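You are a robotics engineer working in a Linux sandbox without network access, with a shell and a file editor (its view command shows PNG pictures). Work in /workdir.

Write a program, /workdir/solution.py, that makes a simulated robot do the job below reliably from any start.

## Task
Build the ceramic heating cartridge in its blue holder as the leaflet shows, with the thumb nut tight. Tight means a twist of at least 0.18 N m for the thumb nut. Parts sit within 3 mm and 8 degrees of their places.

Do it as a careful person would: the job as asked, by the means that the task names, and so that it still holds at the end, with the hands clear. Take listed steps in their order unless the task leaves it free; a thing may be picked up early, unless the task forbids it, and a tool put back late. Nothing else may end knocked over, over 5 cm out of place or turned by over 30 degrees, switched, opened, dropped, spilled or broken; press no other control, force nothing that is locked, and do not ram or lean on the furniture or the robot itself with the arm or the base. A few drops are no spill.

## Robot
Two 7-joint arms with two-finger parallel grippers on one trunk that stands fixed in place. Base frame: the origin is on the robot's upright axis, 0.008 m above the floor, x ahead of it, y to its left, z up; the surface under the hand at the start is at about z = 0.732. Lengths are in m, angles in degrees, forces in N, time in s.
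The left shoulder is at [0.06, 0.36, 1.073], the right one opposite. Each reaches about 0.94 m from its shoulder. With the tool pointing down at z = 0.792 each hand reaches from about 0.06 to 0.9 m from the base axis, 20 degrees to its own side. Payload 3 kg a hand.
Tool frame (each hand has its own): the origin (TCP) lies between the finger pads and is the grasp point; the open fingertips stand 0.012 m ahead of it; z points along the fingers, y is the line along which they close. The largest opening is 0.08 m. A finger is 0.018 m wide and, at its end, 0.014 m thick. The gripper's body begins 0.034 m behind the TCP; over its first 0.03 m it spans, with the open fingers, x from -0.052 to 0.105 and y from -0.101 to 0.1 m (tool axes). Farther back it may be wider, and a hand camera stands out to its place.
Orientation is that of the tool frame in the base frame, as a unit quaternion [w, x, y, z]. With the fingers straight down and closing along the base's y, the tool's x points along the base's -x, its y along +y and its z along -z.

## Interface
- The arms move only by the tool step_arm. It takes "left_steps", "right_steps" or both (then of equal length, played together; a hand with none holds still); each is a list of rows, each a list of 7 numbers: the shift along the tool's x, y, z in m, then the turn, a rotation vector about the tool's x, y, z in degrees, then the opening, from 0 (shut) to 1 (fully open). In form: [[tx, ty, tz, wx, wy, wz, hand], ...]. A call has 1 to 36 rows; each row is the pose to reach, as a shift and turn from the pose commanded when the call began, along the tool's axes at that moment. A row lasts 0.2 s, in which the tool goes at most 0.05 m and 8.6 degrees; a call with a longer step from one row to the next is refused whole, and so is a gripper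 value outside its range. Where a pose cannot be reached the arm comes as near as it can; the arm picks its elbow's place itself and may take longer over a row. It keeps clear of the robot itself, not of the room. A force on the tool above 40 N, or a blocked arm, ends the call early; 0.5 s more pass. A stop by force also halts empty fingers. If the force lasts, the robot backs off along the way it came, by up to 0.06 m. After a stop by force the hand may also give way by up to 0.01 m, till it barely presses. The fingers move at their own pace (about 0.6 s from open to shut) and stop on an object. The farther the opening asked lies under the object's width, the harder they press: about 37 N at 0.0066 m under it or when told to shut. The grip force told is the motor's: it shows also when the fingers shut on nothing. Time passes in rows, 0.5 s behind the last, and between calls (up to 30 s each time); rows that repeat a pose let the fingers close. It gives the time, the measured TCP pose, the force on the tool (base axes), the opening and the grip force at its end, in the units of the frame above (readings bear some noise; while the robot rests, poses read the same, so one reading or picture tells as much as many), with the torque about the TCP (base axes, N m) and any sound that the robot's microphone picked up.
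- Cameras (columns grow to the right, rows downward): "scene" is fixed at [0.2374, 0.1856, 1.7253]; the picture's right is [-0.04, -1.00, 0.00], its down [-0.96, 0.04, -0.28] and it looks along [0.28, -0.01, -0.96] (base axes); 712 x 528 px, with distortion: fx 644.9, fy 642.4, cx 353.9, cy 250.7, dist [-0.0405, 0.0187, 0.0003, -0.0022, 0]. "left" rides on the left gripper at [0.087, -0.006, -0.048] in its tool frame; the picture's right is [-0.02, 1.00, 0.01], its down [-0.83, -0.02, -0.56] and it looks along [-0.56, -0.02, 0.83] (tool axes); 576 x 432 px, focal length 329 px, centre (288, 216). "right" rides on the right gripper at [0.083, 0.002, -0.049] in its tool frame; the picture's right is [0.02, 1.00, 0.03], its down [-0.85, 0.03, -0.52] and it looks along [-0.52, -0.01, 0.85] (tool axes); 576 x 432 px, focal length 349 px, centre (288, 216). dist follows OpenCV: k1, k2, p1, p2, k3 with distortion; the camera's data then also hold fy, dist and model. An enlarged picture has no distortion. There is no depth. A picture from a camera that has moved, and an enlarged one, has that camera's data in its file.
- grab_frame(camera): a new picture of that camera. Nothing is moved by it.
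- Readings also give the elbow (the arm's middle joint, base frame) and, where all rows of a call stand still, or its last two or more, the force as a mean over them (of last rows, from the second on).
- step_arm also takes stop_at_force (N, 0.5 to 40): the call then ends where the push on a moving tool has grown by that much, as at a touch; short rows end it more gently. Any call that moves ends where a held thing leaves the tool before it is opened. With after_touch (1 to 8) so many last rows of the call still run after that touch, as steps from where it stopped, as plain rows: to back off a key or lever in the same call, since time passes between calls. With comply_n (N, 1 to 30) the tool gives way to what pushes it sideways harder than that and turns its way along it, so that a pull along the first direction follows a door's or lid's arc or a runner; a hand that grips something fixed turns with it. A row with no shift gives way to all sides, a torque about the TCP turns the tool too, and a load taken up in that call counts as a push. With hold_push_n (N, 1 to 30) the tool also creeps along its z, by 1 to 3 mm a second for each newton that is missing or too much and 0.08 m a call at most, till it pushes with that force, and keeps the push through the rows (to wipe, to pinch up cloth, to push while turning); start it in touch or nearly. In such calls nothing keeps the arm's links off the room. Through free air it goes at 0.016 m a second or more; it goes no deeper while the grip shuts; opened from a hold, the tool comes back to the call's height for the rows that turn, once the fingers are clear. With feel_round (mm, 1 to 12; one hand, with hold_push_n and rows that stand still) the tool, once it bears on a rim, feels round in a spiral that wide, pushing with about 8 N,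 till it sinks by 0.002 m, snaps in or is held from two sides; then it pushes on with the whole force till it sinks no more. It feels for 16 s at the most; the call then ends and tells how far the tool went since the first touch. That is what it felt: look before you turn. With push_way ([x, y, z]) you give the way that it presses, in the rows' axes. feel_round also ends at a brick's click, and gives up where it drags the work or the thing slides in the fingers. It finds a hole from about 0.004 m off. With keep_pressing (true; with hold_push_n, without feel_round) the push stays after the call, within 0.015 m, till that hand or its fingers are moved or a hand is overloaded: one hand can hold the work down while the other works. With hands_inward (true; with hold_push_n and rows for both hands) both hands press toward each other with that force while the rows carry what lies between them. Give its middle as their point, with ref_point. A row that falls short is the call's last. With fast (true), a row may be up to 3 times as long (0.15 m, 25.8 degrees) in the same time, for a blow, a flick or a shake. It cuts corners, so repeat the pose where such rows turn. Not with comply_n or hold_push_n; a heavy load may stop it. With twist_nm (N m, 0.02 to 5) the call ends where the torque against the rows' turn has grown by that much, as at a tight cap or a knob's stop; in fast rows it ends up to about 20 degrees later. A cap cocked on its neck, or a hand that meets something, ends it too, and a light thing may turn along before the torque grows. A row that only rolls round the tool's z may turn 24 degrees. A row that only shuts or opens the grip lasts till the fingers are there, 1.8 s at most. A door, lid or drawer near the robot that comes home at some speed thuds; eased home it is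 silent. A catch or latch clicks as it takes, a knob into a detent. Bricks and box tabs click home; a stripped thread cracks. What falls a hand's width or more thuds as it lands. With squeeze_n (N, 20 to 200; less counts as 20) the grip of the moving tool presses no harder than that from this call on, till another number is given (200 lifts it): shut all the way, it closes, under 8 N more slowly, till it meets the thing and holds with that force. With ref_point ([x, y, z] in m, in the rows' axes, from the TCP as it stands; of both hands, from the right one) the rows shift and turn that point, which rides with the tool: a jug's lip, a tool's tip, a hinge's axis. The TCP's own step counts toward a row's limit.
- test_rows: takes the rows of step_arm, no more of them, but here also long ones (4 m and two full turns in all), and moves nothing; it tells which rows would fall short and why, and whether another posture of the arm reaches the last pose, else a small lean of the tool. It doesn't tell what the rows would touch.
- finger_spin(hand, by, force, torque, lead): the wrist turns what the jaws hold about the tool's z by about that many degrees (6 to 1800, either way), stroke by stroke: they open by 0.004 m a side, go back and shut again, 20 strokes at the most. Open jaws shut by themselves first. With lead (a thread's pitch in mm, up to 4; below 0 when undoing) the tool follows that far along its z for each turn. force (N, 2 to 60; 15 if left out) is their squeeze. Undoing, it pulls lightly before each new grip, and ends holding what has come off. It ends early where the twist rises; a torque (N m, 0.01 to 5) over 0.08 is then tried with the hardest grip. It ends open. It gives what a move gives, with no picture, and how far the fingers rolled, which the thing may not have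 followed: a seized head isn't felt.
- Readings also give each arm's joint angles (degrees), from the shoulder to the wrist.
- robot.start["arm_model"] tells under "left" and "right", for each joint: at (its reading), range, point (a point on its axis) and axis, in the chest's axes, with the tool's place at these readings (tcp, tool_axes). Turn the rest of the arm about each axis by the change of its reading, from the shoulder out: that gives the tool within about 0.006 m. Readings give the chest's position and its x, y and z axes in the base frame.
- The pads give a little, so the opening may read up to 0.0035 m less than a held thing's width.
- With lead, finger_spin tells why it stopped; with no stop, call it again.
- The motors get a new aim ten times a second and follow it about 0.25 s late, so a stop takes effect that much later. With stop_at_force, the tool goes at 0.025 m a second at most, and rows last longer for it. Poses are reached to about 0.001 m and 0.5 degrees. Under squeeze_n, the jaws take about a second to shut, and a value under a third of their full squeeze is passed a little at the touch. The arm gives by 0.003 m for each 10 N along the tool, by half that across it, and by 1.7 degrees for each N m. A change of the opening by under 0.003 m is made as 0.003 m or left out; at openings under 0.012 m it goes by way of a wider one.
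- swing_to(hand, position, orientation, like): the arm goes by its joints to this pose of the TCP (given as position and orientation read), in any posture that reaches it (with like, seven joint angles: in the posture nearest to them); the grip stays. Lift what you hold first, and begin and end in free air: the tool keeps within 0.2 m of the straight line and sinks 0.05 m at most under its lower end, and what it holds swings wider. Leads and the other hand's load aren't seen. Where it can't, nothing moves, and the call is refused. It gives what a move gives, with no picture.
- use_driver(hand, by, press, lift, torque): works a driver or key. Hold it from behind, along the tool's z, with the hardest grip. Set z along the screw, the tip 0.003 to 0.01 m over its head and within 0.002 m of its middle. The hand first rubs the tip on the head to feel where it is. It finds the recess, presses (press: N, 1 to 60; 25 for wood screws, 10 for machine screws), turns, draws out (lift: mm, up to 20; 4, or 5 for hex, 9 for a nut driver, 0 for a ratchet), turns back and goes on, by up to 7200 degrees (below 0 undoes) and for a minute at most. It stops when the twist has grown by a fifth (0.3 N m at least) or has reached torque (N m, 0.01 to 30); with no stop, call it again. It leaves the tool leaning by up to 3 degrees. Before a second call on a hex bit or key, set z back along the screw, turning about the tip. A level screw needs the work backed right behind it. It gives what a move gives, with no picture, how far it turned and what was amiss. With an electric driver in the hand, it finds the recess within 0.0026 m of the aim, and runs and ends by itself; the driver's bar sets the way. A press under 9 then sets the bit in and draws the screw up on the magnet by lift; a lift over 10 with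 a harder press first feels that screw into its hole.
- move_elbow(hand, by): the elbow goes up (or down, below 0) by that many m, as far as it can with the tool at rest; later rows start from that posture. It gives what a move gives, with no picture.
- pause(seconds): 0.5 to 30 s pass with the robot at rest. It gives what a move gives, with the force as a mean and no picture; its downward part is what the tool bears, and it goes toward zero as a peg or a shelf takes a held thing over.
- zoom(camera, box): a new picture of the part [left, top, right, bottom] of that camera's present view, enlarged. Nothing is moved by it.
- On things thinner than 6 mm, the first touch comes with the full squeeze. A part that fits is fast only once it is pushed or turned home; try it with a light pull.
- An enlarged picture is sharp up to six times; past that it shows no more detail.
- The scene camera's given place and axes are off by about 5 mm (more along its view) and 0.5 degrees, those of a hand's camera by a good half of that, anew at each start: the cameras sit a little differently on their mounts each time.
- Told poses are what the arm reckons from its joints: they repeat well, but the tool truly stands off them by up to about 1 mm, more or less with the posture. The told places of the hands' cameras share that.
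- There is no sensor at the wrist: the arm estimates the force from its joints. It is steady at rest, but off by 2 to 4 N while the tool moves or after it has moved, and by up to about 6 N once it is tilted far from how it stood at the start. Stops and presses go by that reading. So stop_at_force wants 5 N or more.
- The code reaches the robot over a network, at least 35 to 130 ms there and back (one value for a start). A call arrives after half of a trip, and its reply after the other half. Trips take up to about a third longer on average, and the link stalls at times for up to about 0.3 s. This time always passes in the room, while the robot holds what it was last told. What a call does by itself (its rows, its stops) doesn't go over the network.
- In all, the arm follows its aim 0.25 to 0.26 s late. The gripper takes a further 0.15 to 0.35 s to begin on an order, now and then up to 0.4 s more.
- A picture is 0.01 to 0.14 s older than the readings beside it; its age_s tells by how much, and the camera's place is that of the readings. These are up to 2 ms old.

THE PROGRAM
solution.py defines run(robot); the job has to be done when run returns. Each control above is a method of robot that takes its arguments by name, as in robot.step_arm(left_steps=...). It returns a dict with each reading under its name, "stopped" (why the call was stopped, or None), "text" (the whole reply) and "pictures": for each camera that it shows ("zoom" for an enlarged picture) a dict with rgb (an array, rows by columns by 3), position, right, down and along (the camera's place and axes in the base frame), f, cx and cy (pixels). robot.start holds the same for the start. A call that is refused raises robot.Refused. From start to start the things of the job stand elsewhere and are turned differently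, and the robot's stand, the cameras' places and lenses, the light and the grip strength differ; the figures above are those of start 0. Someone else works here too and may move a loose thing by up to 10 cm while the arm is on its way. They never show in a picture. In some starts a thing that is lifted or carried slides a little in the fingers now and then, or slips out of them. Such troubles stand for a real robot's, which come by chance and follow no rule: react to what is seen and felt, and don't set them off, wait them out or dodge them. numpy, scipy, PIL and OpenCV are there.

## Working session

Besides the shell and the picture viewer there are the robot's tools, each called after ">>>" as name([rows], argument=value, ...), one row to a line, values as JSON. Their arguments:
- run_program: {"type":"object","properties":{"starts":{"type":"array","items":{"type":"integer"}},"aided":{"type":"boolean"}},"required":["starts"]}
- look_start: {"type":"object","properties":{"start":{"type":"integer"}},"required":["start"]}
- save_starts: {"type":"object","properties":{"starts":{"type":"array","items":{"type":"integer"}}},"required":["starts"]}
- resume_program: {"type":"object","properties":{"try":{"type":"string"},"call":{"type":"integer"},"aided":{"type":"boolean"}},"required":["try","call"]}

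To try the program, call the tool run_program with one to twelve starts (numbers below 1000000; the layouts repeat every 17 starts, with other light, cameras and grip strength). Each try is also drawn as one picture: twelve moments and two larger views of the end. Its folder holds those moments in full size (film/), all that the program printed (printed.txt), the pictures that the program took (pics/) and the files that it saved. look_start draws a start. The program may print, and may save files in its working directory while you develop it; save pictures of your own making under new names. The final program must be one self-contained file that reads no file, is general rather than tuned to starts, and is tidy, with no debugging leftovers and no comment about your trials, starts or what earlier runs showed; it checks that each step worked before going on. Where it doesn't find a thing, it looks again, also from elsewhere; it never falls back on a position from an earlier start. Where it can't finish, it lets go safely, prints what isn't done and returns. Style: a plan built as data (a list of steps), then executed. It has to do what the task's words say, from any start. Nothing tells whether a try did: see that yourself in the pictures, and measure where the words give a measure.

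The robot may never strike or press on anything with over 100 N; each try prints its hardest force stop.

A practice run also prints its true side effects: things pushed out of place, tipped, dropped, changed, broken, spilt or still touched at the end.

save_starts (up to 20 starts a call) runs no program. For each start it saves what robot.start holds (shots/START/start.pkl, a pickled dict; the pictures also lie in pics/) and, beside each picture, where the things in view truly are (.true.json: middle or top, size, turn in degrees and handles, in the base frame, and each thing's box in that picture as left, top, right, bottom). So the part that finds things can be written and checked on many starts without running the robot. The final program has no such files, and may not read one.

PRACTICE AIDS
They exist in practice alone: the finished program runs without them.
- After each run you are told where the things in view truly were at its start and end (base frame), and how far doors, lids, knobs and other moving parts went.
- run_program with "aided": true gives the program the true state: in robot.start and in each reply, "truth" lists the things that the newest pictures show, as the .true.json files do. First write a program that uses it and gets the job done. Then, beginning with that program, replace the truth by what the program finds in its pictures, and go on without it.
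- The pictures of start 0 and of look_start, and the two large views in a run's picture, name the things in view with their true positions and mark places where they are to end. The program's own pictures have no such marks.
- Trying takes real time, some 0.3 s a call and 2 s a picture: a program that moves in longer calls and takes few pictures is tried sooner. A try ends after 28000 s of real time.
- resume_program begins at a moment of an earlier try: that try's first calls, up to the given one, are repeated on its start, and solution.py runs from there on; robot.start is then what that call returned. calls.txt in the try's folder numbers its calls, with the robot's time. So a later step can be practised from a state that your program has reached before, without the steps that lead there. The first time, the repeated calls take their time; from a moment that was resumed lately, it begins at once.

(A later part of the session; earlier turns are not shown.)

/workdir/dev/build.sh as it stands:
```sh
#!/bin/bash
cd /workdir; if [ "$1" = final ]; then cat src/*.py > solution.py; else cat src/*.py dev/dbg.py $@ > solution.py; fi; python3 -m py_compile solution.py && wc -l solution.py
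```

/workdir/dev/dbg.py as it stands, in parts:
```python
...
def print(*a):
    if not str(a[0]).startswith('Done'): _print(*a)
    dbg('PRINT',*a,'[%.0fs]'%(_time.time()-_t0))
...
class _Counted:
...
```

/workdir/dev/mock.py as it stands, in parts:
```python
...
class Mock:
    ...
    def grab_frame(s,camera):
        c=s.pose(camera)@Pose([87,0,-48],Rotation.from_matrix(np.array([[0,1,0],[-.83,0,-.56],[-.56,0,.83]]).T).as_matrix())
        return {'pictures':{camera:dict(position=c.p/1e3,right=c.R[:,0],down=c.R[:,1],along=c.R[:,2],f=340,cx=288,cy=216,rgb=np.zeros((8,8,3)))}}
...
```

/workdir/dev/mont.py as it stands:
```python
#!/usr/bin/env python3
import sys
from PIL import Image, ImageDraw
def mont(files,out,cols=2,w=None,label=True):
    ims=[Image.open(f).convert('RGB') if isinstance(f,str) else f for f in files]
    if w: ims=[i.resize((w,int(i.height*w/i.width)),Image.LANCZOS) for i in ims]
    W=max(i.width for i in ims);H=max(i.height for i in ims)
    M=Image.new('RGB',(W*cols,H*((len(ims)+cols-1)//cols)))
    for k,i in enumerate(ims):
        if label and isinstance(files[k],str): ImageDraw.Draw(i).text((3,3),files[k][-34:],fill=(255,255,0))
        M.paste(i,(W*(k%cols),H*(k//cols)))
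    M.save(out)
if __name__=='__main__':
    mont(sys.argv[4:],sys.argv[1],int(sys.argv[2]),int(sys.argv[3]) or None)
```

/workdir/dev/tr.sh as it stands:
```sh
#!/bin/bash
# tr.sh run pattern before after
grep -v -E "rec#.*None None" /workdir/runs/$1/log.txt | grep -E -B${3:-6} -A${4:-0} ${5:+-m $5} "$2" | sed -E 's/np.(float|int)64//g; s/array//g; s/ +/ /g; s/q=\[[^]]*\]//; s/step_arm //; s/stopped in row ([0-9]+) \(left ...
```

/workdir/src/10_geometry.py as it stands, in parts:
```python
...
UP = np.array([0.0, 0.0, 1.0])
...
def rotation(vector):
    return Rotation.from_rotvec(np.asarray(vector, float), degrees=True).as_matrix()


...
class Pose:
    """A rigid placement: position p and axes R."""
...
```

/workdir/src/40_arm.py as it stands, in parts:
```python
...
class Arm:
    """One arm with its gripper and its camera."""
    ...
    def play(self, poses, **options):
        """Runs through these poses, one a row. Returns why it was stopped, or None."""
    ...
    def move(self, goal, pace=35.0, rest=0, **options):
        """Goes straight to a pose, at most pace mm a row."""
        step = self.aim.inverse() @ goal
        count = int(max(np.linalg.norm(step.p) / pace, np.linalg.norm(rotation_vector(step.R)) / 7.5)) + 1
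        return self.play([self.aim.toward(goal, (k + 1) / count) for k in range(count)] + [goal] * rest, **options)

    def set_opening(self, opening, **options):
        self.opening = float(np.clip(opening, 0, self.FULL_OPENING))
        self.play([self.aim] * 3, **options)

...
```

```bash
cd /workdir && for s in 104 105 109 110 111 112 113; do echo "== $s"; grep -E "twist_nm|finger_spin" runs/025_start$s/log.txt | sed -E "s/.*(finger_spin|twist_nm': [0-9.]+).* yaw ([-0-9.]+).* w=([0-9.]+) g=([0-9.]+).*q=\[(.*)\] (.*)/\1 w\3 g\4 \6/; s/stopped in row ([0-9]+).*torque.*/STOP\1/; s/twist_nm': //" | cut -c1-60 | tr '\n' '|'; echo; done; W=200 dev/tr.sh 025_start112 "PRINT Trouble with 'seat" 22 0
```

```text
== 104
finger_spin w39.1 g0.0  ['fingers rolled: 1050.0', 'strokes:|finger_spin w40.1 g0.1  ['fingers rolled: 1070.0', 'strokes:|finger_spin w40.8 g0.1 the twist at the wrist rose to the to|0.35 w25.2 g37.7  |0.35 w25.2 g37.6  |0.35 w25.2 g37.9  |0.35 w25.2 g38.3  |0.35 w25.2 g38.1  |0.35 w25.2 g38.3  |0.22 w25.2 g38.3  |0.22 w25.2 g38.8 STOP6|
== 105
finger_spin w38.0 g0.1  ['fingers rolled: 1050.0', 'strokes:|finger_spin w37.7 g0.0 the twist at the wrist rose to the to|0.35 w22.9 g42.2 STOP17|0.35 w22.9 g42.0  |0.35 w22.9 g42.0  |0.35 w22.9 g42.0  |0.35 w22.9 g41.4 STOP7|0.22 w23.8 g42.0 STOP3|
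== 109
finger_spin w38.8 g0.0  ['fingers rolled: 1080.0', 'strokes:|finger_spin w38.2 g0.1  ['fingers rolled: 1070.0', 'strokes:|finger_spin w39.1 g0.1 the twist at the wrist rose to the to|0.35 w24.7 g23.0  |0.35 w24.5 g22.9  |0.35 w24.5 g23.6  |0.35 w24.7 g23.6  |0.35 w24.5 g23.2  |0.35 w24.7 g23.2  |0.22 w24.7 g22.5  |0.22 w24.7 g22.9  |finger_spin w39.0 g0.1 the twist at the wrist rose to the to|0.35 w24.9 g23.4  |0.35 w25.1 g23.0  |0.35 w24.5 g23.1 STOP12|0.35 w25.1 g23.2  |0.35 w25.1 g22.9  |0.35 w24.9 g23.0  |0.22 w24.9 g23.1  |0.22 w24.3 g23.0 STOP4|
== 110
finger_spin w38.9 g0.0  ['fingers rolled: 1070.0', 'strokes:|finger_spin w39.6 g0.1 the twist at the wrist rose to the to|0.35 w23.8 g30.7  |0.35 w24.8 g31.1  |0.35 w24.8 g30.8  |0.35 w24.8 g30.7  |0.35 w24.5 g30.9  |0.35 w24.5 g30.8  |0.22 w24.5 g30.7  |0.22 w24.1 g31.1  |finger_spin w38.5 g0.1 the twist at the wrist rose to the to|0.35 w24.1 g31.4  |0.35 w24.1 g30.9 STOP5|0.35 w24.1 g30.8  |0.35 w24.1 g30.8 STOP7|0.22 w24.5 g31.8  |0.22 w24.1 g30.3  |finger_spin w38.9 g0.1 the twist at the wrist rose to the to|0.35 w24.5 g31.0 STOP9|0.35 w24.1 g30.9 STOP9|0.22 w24.5 g30.7  |0.22 w24.5 g31.8 STOP9|
== 111
finger_spin w41.8 g0.0  ['fingers rolled: 1040.0', 'strokes:|finger_spin w41.8 g0.1 the twist at the wrist rose to the to|0.35 w25.5 g36.9  |0.35 w26.3 g36.6  |0.35 w26.3 g37.2  |0.35 w26.3 g37.1  |0.35 w25.9 g36.6  |0.35 w25.9 g37.4  |0.22 w25.9 g37.2  |0.22 w25.9 g37.0  |finger_spin w41.1 g0.1 the twist at the wrist rose to the to|0.35 w25.5 g37.1  |0.35 w25.5 g37.0  |0.35 w25.5 g36.6  |0.35 w25.5 g33.9  |0.35 w25.5 g33.3  |0.35 w25.5 g33.4  |0.22 w25.5 g37.0  |0.22 w25.5 g37.5 STOP7|
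== 112
finger_spin w42.5 g0.0  ['fingers rolled: 1040.0', 'strokes:|finger_spin w41.8 g0.1 the twist at the wrist rose to the to|0.35 w27.7 g23.7  |0.35 w27.7 g23.3  |0.35 w27.7 g24.0  |0.35 w26.6 g23.9 STOP11|0.35 w26.6 g24.2 STOP12|0.22 w27.4 g24.4 STOP4|
== 113
finger_spin w38.4 g0.1  ['fingers rolled: 1040.0', 'strokes:|finger_spin w38.8 g0.1  ['fingers rolled: 1040.0', 'strokes:|finger_spin w39.3 g0.1 the twist at the wrist rose to the to|0.35 w24.1 g39.7  |0.35 w24.5 g40.5 STOP22|0.35 w24.1 g40.1 STOP4|0.22 w24.9 g40.2  |0.22 w24.9 g39.9  |finger_spin w39.3 g0.0 the twist at the wrist rose to the to|0.35 w25.1 g40.0  |0.35 w25.1 g40.2  |0.35 w25.1 g40.1  |0.35 w25.1 g39.6  |0.35 w24.9 g39.9  |0.35 w25.1 g40.0  |0.22 w25.1 g39.7  |0.22 w25.1 g40.3  |finger_spin w39.3 g0.0 the twist at the wrist rose to the to|0.35 w25.1 g40.0  |0.35 w24.9 g39.3  |0.35 w25.1 g40.1  |0.35 w24.9 g40.4  |0.35 w25.1 g40.2  |0.35 w24.9 g40.2  |0.22 w25.1 g39.7  |0.22 w25.1 g40.0  |finger_spin w39.3 g0.1 the twist at the wrist rose to the to|0.35 w24.9 g39.6  |0.35 w25.1 g39.6  |0.35 w25.1 g40.2  |0.35 w24.1 g39.4 STOP3|0.35 w24.9 g40.3  |0.35 w25.1 g40.2  |0.22 w25.1 g39.8  |0.22 w24.1 g40.4 STOP4|
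 fit#95 best_fit terminal head <[327.66 344.71 749.38] yaw 42.7 z [0. -0.]> sup 0.92 moved [0.02 0.02 -0.06]
 fit#96 best_fit terminal head <[327.65 344.69 749.32] yaw 132.7 z [0. -0.]> sup 0.59 moved [0.01 0.01 -0.12]
#122 t=154.9 l n=2 p=[327.7 345.3 978.1] yaw 14.9 lean 30.1 w=34.2 g=0.0 F=[-0.2 -1.4 -0.3]  
#123 t=156.5 l n=5 {'stop_at_force': 8} p=[327.8 344.7 954. ] yaw 14.9 lean 29.9 w=34.2 g=0.1 F=[-0.2 -1. -0.5]  
#124 t=158.1 l n=3 p=[327.8 344.7 954. ] yaw 14.9 lean 29.9 w=6.1 g=24.2 F=[-0.2 -0.8 -0.5]  
 fit#97 best_fit terminal head <[327.6 344.83 749.11] yaw 42.6 z [0. -0.]> sup 0.84 moved [-0.06 0.12 -0.06]
 fit#98 best_fit terminal head <[327.6 344.83 749.11] yaw 42.6 z [0. -0.]> sup 0.84 moved [-0.06 0.12 -0.06]
 fit#99 best_fit terminal head <[327.6 344.83 749.11] yaw 42.6 z [0. -0.]> sup 0.84 moved [-0.06 0.12 -0.06]
#127 t=159.8 l n=4 p=[327.3 344.9 999.2] yaw 14.9 lean 29.9 w=5.0 g=24.0 F=[-0.2 -0.1 -5.3]  
#128 t=162.2 l n=9 p=[510.1 226.4 1000.3] yaw 67.5 lean 30.1 w=5.0 g=24.3 F=[-2.5 0.1 -1.9]  
 fit#100 best_fit terminal head <[510.47 224.84 789.14] yaw 95.0 z [0.01 0.01]> sup 0.47 moved [-0.79 0.05 -6.28]
 fit#101 best_fit terminal head <[510.46 223.09 785.51] yaw 95.5 z [0.01 0.03]> sup 0.44 moved [-0.89 -0.7 -9.92]
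 fit#102 best_fit terminal head <[510.63 225.31 777.04] yaw 96.3 z [0.01 0.03]> sup 0.32 moved [-0.72 1.51 -18.39]
 fit#103 seat_head blue holder <[509.16 226.68 747.94] yaw 95.5 z [0. 0.]> sup 0.77 moved [-0.17 0.04 -1.23]
#132 t=163.7 l n=2 p=[509.2 227.7 997.8] yaw 68.3 lean 29.4 w=5.0 g=24.0 F=[-1.2 0. 11.4]  
 fit#104 best_fit terminal head <[509.12 225.62 783.88] yaw 94.9 z [0. 0.01]> sup 0.48 moved [-2.05 -2.88 -2.76]
 fit#105 best_fit terminal head <[509.23 224.12 770.21] yaw 95.3 z [0.01 0.03]> sup 0.59 moved [-0.36 -0.2 -16.41]
 fit#106 best_fit terminal head <[509.23 224.01 770.01] yaw 95.2 z [0.01 0.04]> sup 0.57 moved [-0.36 -0.31 -16.62]
 fit#107 seat_head blue holder <[509.12 226.68 747.83] yaw 95.5 z [0. 0.]> sup 0.77 moved [-0.21 0.04 -1.34]
#136 t=165.1 l n=2 p=[505.8 221.7 996.8] yaw 68.3 lean 27.8 w=5.0 g=24.3 F=[-1.8 -0.3 -3.1]  
#137 t=166.1 l n=2 p=[507.5 223.6 1000. ] yaw 68.3 lean 27.3 w=5.0 g=24.0 F=[-3.1 -0.4 -2.8]  
#138 t=167.4 l n=9 {'stop_at_force': 6} p=[508.1 223.3 997.7] yaw 68.3 lean 27.3 w=5.0 g=23.7 F=[-1.7 -1.7 -2.8]  STOP4: the force on the tool changed by as much as was asked; 
PRINT Trouble with 'seat the terminal head in the holder': the terminal head caught on the pocket's rim [144s]
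--
 rec#112 [594. 338. 749.] wound segment <[593.45 339.15 749.22] yaw 163.9 z [0. -0.]> [0.89, 0.72, 0.25, 0.25, 0.13, 0.99]
 rec#113 [667. 503. 749.] wound segment <[666.34 505.23 749.23] yaw 98.9 z [-0. -0.]> [0.84, 0.73, 0.36, 0.38, 0.14, 0.98]
 rec#114 [478. 49. 749.] terminal head <[475.78 43.79 749.24] yaw 93.6 z [0. -0.]> [0.14, 0.19, 0.1, 0.15, 0.89]
 fit#125 best_fit terminal head's block <[475.75 43.8 749.23] yaw 93.6 z [0. -0.]> sup 0.91 moved [-0.03 0.01 0.06]
 fit#126 best_fit terminal head <[475.73 43.83 749.28] yaw 93.6 z [0. -0.]> sup 0.90 moved [-0.02 0.03 0.05]
 fit#127 best_fit terminal head <[475.74 43.83 749.19] yaw -176.4 z [0. 0.]> sup 0.66 moved [-0.02 0.03 -0.04]
 PLAN_TRANSFER ('left', ('terminal head', ([475.73, 43.83, 951.49, 60. , 0. ]), (1.6626381544508604))) (0.4s)
#171 t=191.5 l n=1 p=[476. 44.3 996.2] yaw 59.8 lean -0.0 w=34.2 g=0.1 F=[-0.7 0.5 -0.8]  
 rec#128 [483. -58. 749.] brown end piece <[482.92 -57.77 749.17] yaw 176.9 z [-0. 0.]> [0.81, 0.98, 0.14, 0.17, 0.16, 0.98, 0.81]
 rec#129 [595. 25. 749.] white spacer <[594.62 25.15 749.85] yaw 135.9 z [-0. -0.]> [0.99, 0.61, 0.16, 0.13, 0.14, 0.62, 0.99]
 rec#130 [666. 505. 749.] wound segment <[666.43 505.34 749.39] yaw 99.0 z [-0. -0.]> [0.86, 0.75, 0.34, 0.33, 0.15, 0.98]
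 rec#131 [476. 44. 749.] terminal head <[475.69 43.92 749.36] yaw 93.6 z [0. -0.]> [0.16, 0.14, 0.12, 0.17, 0.91]
 fit#142 best_fit terminal head's block <[475.69 43.84 749.35] yaw 93.6 z [0. -0.]> sup 0.91 moved [-0. -0.08 0.18]
 fit#143 best_fit terminal head <[475.65 43.82 749.45] yaw 93.6 z [0. -0.]> sup 0.90 moved [-0.04 -0.02 0.1 ]
 fit#144 best_fit terminal head <[475.65 43.83 749.36] yaw -176.4 z [0. 0.]> sup 0.66 moved [-0.04 -0.01 0.01]
#190 t=197.8 l n=2 p=[475.3 43.2 975.2] yaw 59.9 lean -0.1 w=34.2 g=0.1 F=[-0.4 -0.7 0.3]  
#191 t=199.4 l n=5 {'stop_at_force': 8} p=[476.1 43.9 951.5] yaw 59.9 lean -0.1 w=34.2 g=0.1 F=[-1.4 -0.6 0. ]  
#192 t=200.9 l n=3 p=[476.1 44. 951.6] yaw 59.9 lean -0.1 w=6.1 g=23.7 F=[-1.5 -0.4 0. ]  
 fit#145 best_fit terminal head <[475.91 44.01 749.26] yaw 93.7 z [0. -0.]> sup 0.92 moved [0.26 0.19 0.09]
 fit#146 best_fit terminal head <[475.91 44.01 749.26] yaw 93.7 z [0. -0.]> sup 0.92 moved [0.26 0.19 0.09]
 fit#147 best_fit terminal head <[475.91 44.01 749.26] yaw 93.7 z [0. -0.]> sup 0.92 moved [0.26 0.19 0.09]
#195 t=202.6 l n=4 p=[476.4 43.7 997.1] yaw 59.9 lean -0.0 w=0.0 g=18.2 F=[-1.9 0.5 -0.7]  STOP4: the held thing left the tool; 
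PRINT Trouble with 'seat the terminal head in the holder': the terminal head is not in the fingers [186s]
```

```bash
cd /workdir && R=runs/025_start112; python3 dev/mont.py /tmp/m.png 3 400 $R/fit097_0.jpg $R/fit100_0.jpg $R/fit105_0.jpg $R/fit097_1.jpg $R/fit100_1.jpg $R/fit105_1.jpg; grep -h heard runs/025*/log.txt | sed -E 's/.*(heard.*)/\1/' | sort | uniq -c; grep -n -m3 -B6 "twist_nm" runs/025_start113/log.txt | cut -c1-190; W=200 dev/tr.sh 025_start112 "PRINT Trouble with 'seat.*rim" 0 9
```

```text
      3 heard: thud']
489-  fit#241 best_fit thumb nut <[564.56 382.74 931.7 ] yaw 101.0 z [-0. -0.]> sup 0.93 moved [ 1.62 -1.05 -4.65]
490-  fit#242 best_fit thumb nut <[565.86 382.03 939.98] yaw 101.1 z [-0. -0.]> sup 0.32 moved [-0.11  0.69  0.62]
491-#412 t=668.9 l step_arm n=1  p=[564.8 382.1 971.2] yaw -42.8 lean -0.1 w=39.3 g=0.2 F=[-0.3 -0.2  0.5] q=[ -8   1   5 134   0  46 -46]  
492-#413 t=670.5 l step_arm n=5 {'stop_at_force': 8} p=[563.8 382.3 949.9] yaw -42.3 lean -0.1 w=39.3 g=0.2 F=[0.6 0.6 1.3] q=[ -8   3   5 135   0  42 -45]  
493-#414 t=672.3 l step_arm n=6  p=[563.6 382.2 949.6] yaw 1.5 lean 0.2 w=39.3 g=0.0 F=[-0.1  0.   0.2] q=[ -6   3   4 135   0  43  -1]  
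494-#415 t=673.9 l step_arm n=3  p=[563.7 382.4 949.7] yaw 1.4 lean 0.2 w=24.7 g=40.1 F=[-0.1  0.5  0.1] q=[ -6   3   4 135   0  43  -1]  
495:#416 t=679.1 l step_arm n=23 {'twist_nm': 0.35} p=[563.6 382.5 949.7] yaw -85.7 lean 0.2 w=24.1 g=39.7 F=[1.1 1.7 0.7] q=[ -8   2   6 135  -1  42 -88]  
496-#417 t=680.8 l step_arm n=3  p=[563.6 382.2 950. ] yaw -86.3 lean 0.2 w=40.3 g=0.0 F=[0.3 0.3 0.6] q=[ -8   2   6 135  -1  42 -88]  
497-#418 t=683.8 l step_arm n=12  p=[563.8 382.2 949.9] yaw 1.0 lean -0.1 w=40.3 g=0.0 F=[0.7 0.6 0.7] q=[ -6   3   3 135   0  42  -1]  
498-#419 t=685.4 l step_arm n=3  p=[563.8 382.4 950. ] yaw 0.9 lean -0.1 w=24.9 g=40.0 F=[0.7 1.2 0.5] q=[ -6   3   3 135   0  42  -2]  
499:#420 t=693.6 l step_arm n=23 {'twist_nm': 0.35} p=[563.7 382.7 950.2] yaw -78.0 lean 0.1 w=24.5 g=40.5 F=[1.  1.  0.3] q=[ -7   3   5 135   0  43 -80] stopped in row 22 (left hand): the 
500-#421 t=695.2 l step_arm n=3  p=[563.7 382.8 950.2] yaw -77.9 lean 0.1 w=39.5 g=0.0 F=[0.8 0.2 0. ] q=[ -7   3   5 135   0  43 -80]  
501-#422 t=698.0 l step_arm n=11  p=[563.8 383.  950.1] yaw 1.6 lean 0.0 w=39.5 g=0.2 F=[-0.5  0.5  0. ] q=[ -5   2   3 135   0  42  -1]  
502-#423 t=699.7 l step_arm n=3  p=[563.8 383.  950.1] yaw 1.5 lean 0.0 w=24.1 g=40.2 F=[-0.6  0.5  0. ] q=[ -5   2   3 135   0  42  -1]  
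503:#424 t=700.9 l step_arm n=23 {'twist_nm': 0.35} p=[564.  382.9 950.1] yaw -1.3 lean -0.1 w=24.1 g=40.1 F=[ 0.5 -0.4 -0.5] q=[ -5   2   3 135   0  42  -4] stopped in row 4 (left hand): th
PRINT Trouble with 'seat the terminal head in the holder': the terminal head caught on the pocket's rim [144s]
#139 t=168.2 r n=1 p=[450. -449.5 1091.5] yaw 20.0 lean 0.1 w=79.9 g=0.0 F=[-1.3 -0.3 1. ]  
#140 t=169.3 l n=3 p=[507.1 223.3 1025.6] yaw 68.3 lean 27.3 w=5.0 g=24.0 F=[-1.1 1.1 -3.4]  
#141 t=172.0 l n=10 p=[476.7 45.2 1022.2] yaw 68.4 lean 27.8 w=5.0 g=23.8 F=[-0.1 0.6 -2.3]  
#142 t=173.2 l n=3 p=[476.5 46. 989. ] yaw 68.4 lean 27.7 w=5.0 g=24.0 F=[-1.9 0.2 -2.6]  
#143 t=175.1 l n=7 {'stop_at_force': 6} p=[476.6 45.7 976.5] yaw 68.5 lean 27.3 w=5.0 g=24.2 F=[-2.3 -0.9 2.6]  
#144 t=176.7 l n=3 p=[476.8 46.1 975.8] yaw 68.2 lean 27.2 w=34.2 g=0.0 F=[-1.2 0.9 0.1]  
#145 t=178.1 l n=4 p=[476.2 46.1 1020.3] yaw 68.2 lean 27.2 w=34.2 g=0.0 F=[-1.1 0.6 -2.3]  
#146 t=178.9 l n=1 p=[476.4 46.2 1025.4] yaw 68.2 lean 27.2 w=34.2 g=0.1 F=[-0.4 1.4 -1.7]  
#147 t=180.4 l swing_to n=0 p=[476.3 45.8 1025.3] yaw 68.2 lean 27.2 w=34.2 g=0.1 F=[0.4 0. -0.1]  
```

View /tmp/m.png

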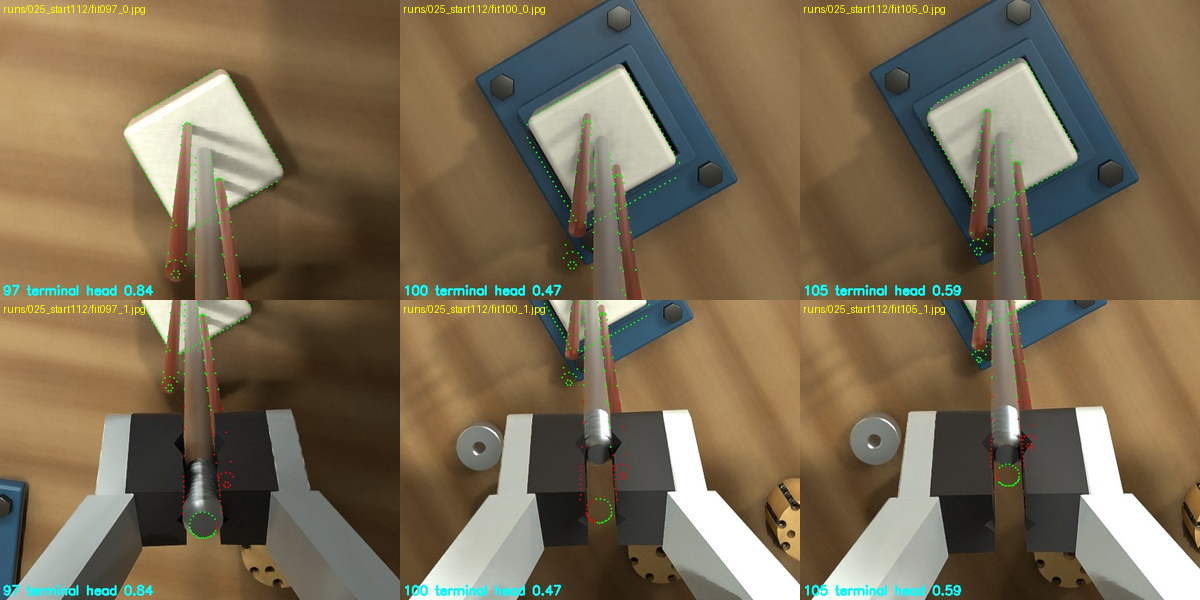

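```bash
cd /workdir && cat > dev/t5.py <<'EOF'

def run(robot):
    S=dict(robot.start); R=_Counted(robot); L=Arm(R,'left',S)
    def tr():
        r=robot.grab_frame(camera='left'); y={t['name'][:3]:t['yaw'] for t in r['truth']}; return round((y['thu']-y['ter'])%360)
    P=L.pose; M=lambda:S['left_moment'][2]
    print('start',tr(),M())
    for k in range(7):
        L.set_opening(38); L.move(P@Pose(R=rotation(UP*-44))); m0=M(); L.set_opening(0); o=[]
        m1=M(); y=tr()
        if k%2==0:
            for a in range(-36,45,8):
                L.move(P@Pose(R=rotation(UP*a))); o.append('%.2f'%M())
        else:
            st=L.play([P@Pose(R=rotation(UP*a)) for a in range(-44,45,4)],twist_nm=.22); o=[(st or '')[:18],'%.2f'%M()]
        y2=tr(); L.set_opening(38)
        print(k,'open',m0,'shut',m1,'yaw',y,'->',y2,' '.join(o),'opened',M())
EOF
dev/build.sh dev/t5.py
```

```text
1803 solution.py
```

>>> resume_program(try="025_start113", call=413, aided=true)

```text
start 113: the program ran to its end; ended at 787 s after 91 calls; force stops 0; side effects: the hand isn't clear of cart head; picture: runs/026_start113/film.png
truly, at the start (base frame, m): terminal head middle [0.422, 0.539, 0.839], turned 114.0 degrees; white spacer middle [0.497, 0.499, 0.75], turned 107.0 degrees; white spacer middle [0.713, 0.515, 0.75], turned -80.0 degrees; wound segment middle [0.673, 0.02, 0.75], turned 32.0 degrees; wound segment middle [0.485, 0.37, 0.75], turned 100.0 degrees; wound segment middle [0.564, 0.236, 0.75], turned 122.0 degrees; wound segment middle [0.711, 0.372, 0.75], turned 154.0 degrees; brown end piece middle [0.649, 0.487, 0.748], turned -170.0 degrees; thick washer middle [0.569, 0.127, 0.743], turned -90.0 degrees; thumb nut middle [0.658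, 0.302, 0.748], turned -2.0 degrees; copper short element middle [0.861, 0.001, 0.805], turned -79.0 degrees; round cover middle [0.81, -0.212, 0.903], turned -79.0 degrees; small boiler middle [0.82, -0.21, 0.814], turned -79.0 degrees; cartridge leaflet middle [0.877, 0.327, 0.862], turned -83.0 degrees
truly, at the end (base frame, m): terminal head middle [0.565, 0.383, 0.847], turned 99.0 degrees; white spacer middle [0.564, 0.382, 0.786], turned 99.0 degrees; white spacer middle [0.564, 0.382, 0.808], turned -81.0 degrees; wound segment middle [0.565, 0.382, 0.829], turned 99.0 degrees; wound segment middle [0.564, 0.383, 0.873], turned 98.0 degrees; wound segment middle [0.564, 0.383, 0.895], turned 97.0 degrees; wound segment middle [0.564, 0.383, 0.851], turned 99.0 degrees; brown end piece middle [0.564, 0.383, 0.915], turned 98.0 degrees; thick washer middle [0.564, 0.383, 0.928], turned -94.0 degrees; thumb nut middle [0.565, 0.383, 0.941], turned 179.0 degrees; cartridge leaflet middle [0.877, 0.327, 0.862], turned -83.0 degrees
start 217 0.17
0 open 0.2 shut 0.2 yaw 217 -> 139 0.21 0.17 0.34 0.34 0.29 0.32 0.31 0.37 0.40 0.40 0.53 opened 0.09
1 open -0.04 shut 0.09 yaw 140 -> 80  0.41 opened 0.02
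2 open -0.01 shut 0.01 yaw 80 -> 80 0.59 0.53 0.33 0.17 0.43 0.51 0.37 0.23 0.18 0.62 0.57 opened 0.17
3 open 0.06 shut 0.12 yaw 80 -> 80  0.39 opened -0.03
4 open 0.07 shut 0.12 yaw 80 -> 80 0.65 0.44 0.31 0.12 0.50 0.53 0.40 0.25 0.07 0.70 0.52 opened 0.06
5 open 0.13 shut 0.13 yaw 80 -> 80  0.45 opened 0.07
6 open 0.02 shut 0.04 yaw 80 -> 80 0.64 0.48 0.37 0.15 0.46 0.51 0.34 0.21 0.15 0.71 0.51 opened 0.18
```

```bash
cd /workdir && W=150 dev/tr.sh 025_start105 "PRINT Trouble with 'put a thick" 19 12 | grep -v "^ rec"; W=190 dev/tr.sh 025_start114 "held thing left the tool; the comm.*\[" 3 0 1; grep -n "rec#.*\[53.\. *[78].\." runs/025_start114/log.txt | head -8
```

```text
#346 t=413.6 l n=3 p=[612.8 168.4 922.1] yaw -58.6 lean 15.0 w=49.9 g=0.0 F=[-0.6 0.5 -0.4]  
#347 t=415.5 l n=6 p=[612.7 168.2 992.1] yaw -58.6 lean 15.0 w=49.9 g=0.1 F=[-1.2 0.8 -2. ]  
 fit#209 best_fit brown end piece <[612.4 168.91 904.65] yaw 86.5 z [-0. -0.]> sup 0.94 moved [0.54 -0.42 -1.06]
PRINT Done: put a brown end piece on the rod [361s]
 PLAN_TRANSFER ('left', None) (0.0s)
 PLAN_TRANSFER ('left', None) (0.1s)
 PLAN_TRANSFER ('left', None) (0.1s)
 PLAN_TRANSFER ('left', None) (0.1s)
 PLAN_TRANSFER ('left', None) (0.1s)
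 PLAN_TRANSFER ('left', None) (0.1s)
 PLAN_TRANSFER ('left', None) (0.1s)
#349 t=418.3 l n=7 p=[497. 299.3 1091.3] yaw -45.2 lean -0.3 w=49.9 g=0.1 F=[-0.7 -0.6 -1.4]  
 PLAN_TRANSFER ('right', None) (0.1s)
 PLAN_TRANSFER ('right', None) (0.1s)
 PLAN_TRANSFER ('right', None) (0.1s)
 PLAN_TRANSFER ('right', None) (0.1s)
 PLAN_TRANSFER ('right', None) (0.2s)
 PLAN_TRANSFER ('right', None) (0.2s)
 PLAN_TRANSFER ('left', None) (0.1s)
PRINT Trouble with 'put a thick washer on the rod': neither hand can get at the thick washer [363s]
#350 t=419.6 r n=1 p=[450. -449.5 1092.2] yaw 20.0 lean -0.0 w=80.0 g=0.1 F=[-1.7 0.2 0.9]  
 PLAN_TRANSFER ('left', None) (0.0s)
 PLAN_TRANSFER ('left', ('thick washer', ([676.58, 184.41, 762.4 , 180. , -20. ]), (0))) (0.2s)
#351 t=425.1 l n=23 p=[676.2 185.9 899.8] yaw -179.9 lean -20.2 w=40.9 g=0.1 F=[-0.7 -0.2 0.8]  
#352 t=426.4 l n=3 p=[676.5 184.9 807.2] yaw -179.9 lean -20.2 w=40.9 g=0.1 F=[-2. -0.2 -1.5]  
 fit#213 best_fit thick washer <[675.04 184.7 746.59] yaw -0.1 z [0. -0.]> sup 0.75 moved [-0.01 -0.04 0.04]
#358 t=428.9 l n=2 p=[675. 184.5 786. ] yaw -180.0 lean -20.1 w=40.9 g=0.0 F=[-2.3 0.2 -1.1]  
#359 t=430.5 l n=5 {'stop_at_force': 8} p=[675.6 184.9 762.7] yaw -180.0 lean -19.6 w=40.9 g=0.0 F=[-2.4 -0.4 -0.2]  
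#360 t=432.1 l n=3 p=[675.7 184.9 762.8] yaw -180.0 lean -19.6 w=25.2 g=42.2 F=[-2.3 -0.4 -0.2]  
 fit#214 best_fit thick washer <[674.9 184.79 746.8 ] yaw -0.3 z [-0. -0.]> sup 0.87 moved [0.35 0.59 0.25]
#362 t=433.7 l n=4 p=[675.5 184.9 807.4] yaw -180.0 lean -19.6 w=25.2 g=41.7 F=[-1.3 -0.8 -2. ]  
#286 t=354.4 l n=3 p=[532.8 96.4 753.8] yaw -29.9 lean 0.1 w=36.0 g=19.7 F=[0.2 -0.5 0.1]  
 fit#178 best_fit wound segment <[532.79 96.31 736.47] yaw 55.7 z [0. -0.]> sup 0.87 moved [0.1 0.22 -0.12]
#288 t=355.9 l n=4 p=[532.8 96.8 798.7] yaw -29.9 lean 0.1 w=36.0 g=19.4 F=[0.4 -0.1 -1.2]  
#289 t=357.3 l n=15 p=[532.5 95.9 903.2] yaw -30.0 lean -0.2 w=23.5 g=0.1 F=[-0.4 1. 0.7]  STOP5: the held thing left the tool; 
390:  rec#203 [537.  79. 737.] None None [0.24, 0.13, 0.18, 0.2, 0.21, 0.24, 0.23]
395:  rec#207 [537.  81. 737.] None None [0.2, 0.21, 0.24, 0.18, 0.18, 0.2, 0.24]
425:  rec#233 [530.  73. 737.] None None [0.18, 0.19, 0.2, 0.23, 0.15, 0.23, 0.23]
468:  rec#265 [538.  87. 737.] None None [0.18, 0.17, 0.21, 0.15, 0.25]
545:  rec#327 [538.  80. 737.] None None [0.15, 0.2, 0.19, 0.17, 0.16, 0.19, 0.14]
567:  rec#345 [531.  72. 737.] None None [0.16, 0.19, 0.16, 0.24, 0.2, 0.23, 0.19]
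576:  rec#352 [531.  74. 737.] None None [0.21, 0.15, 0.26, 0.16, 0.2, 0.19, 0.26]
623:  rec#392 [538.  85. 737.] None None [0.2, 0.19, 0.19, 0.24, 0.27]
```

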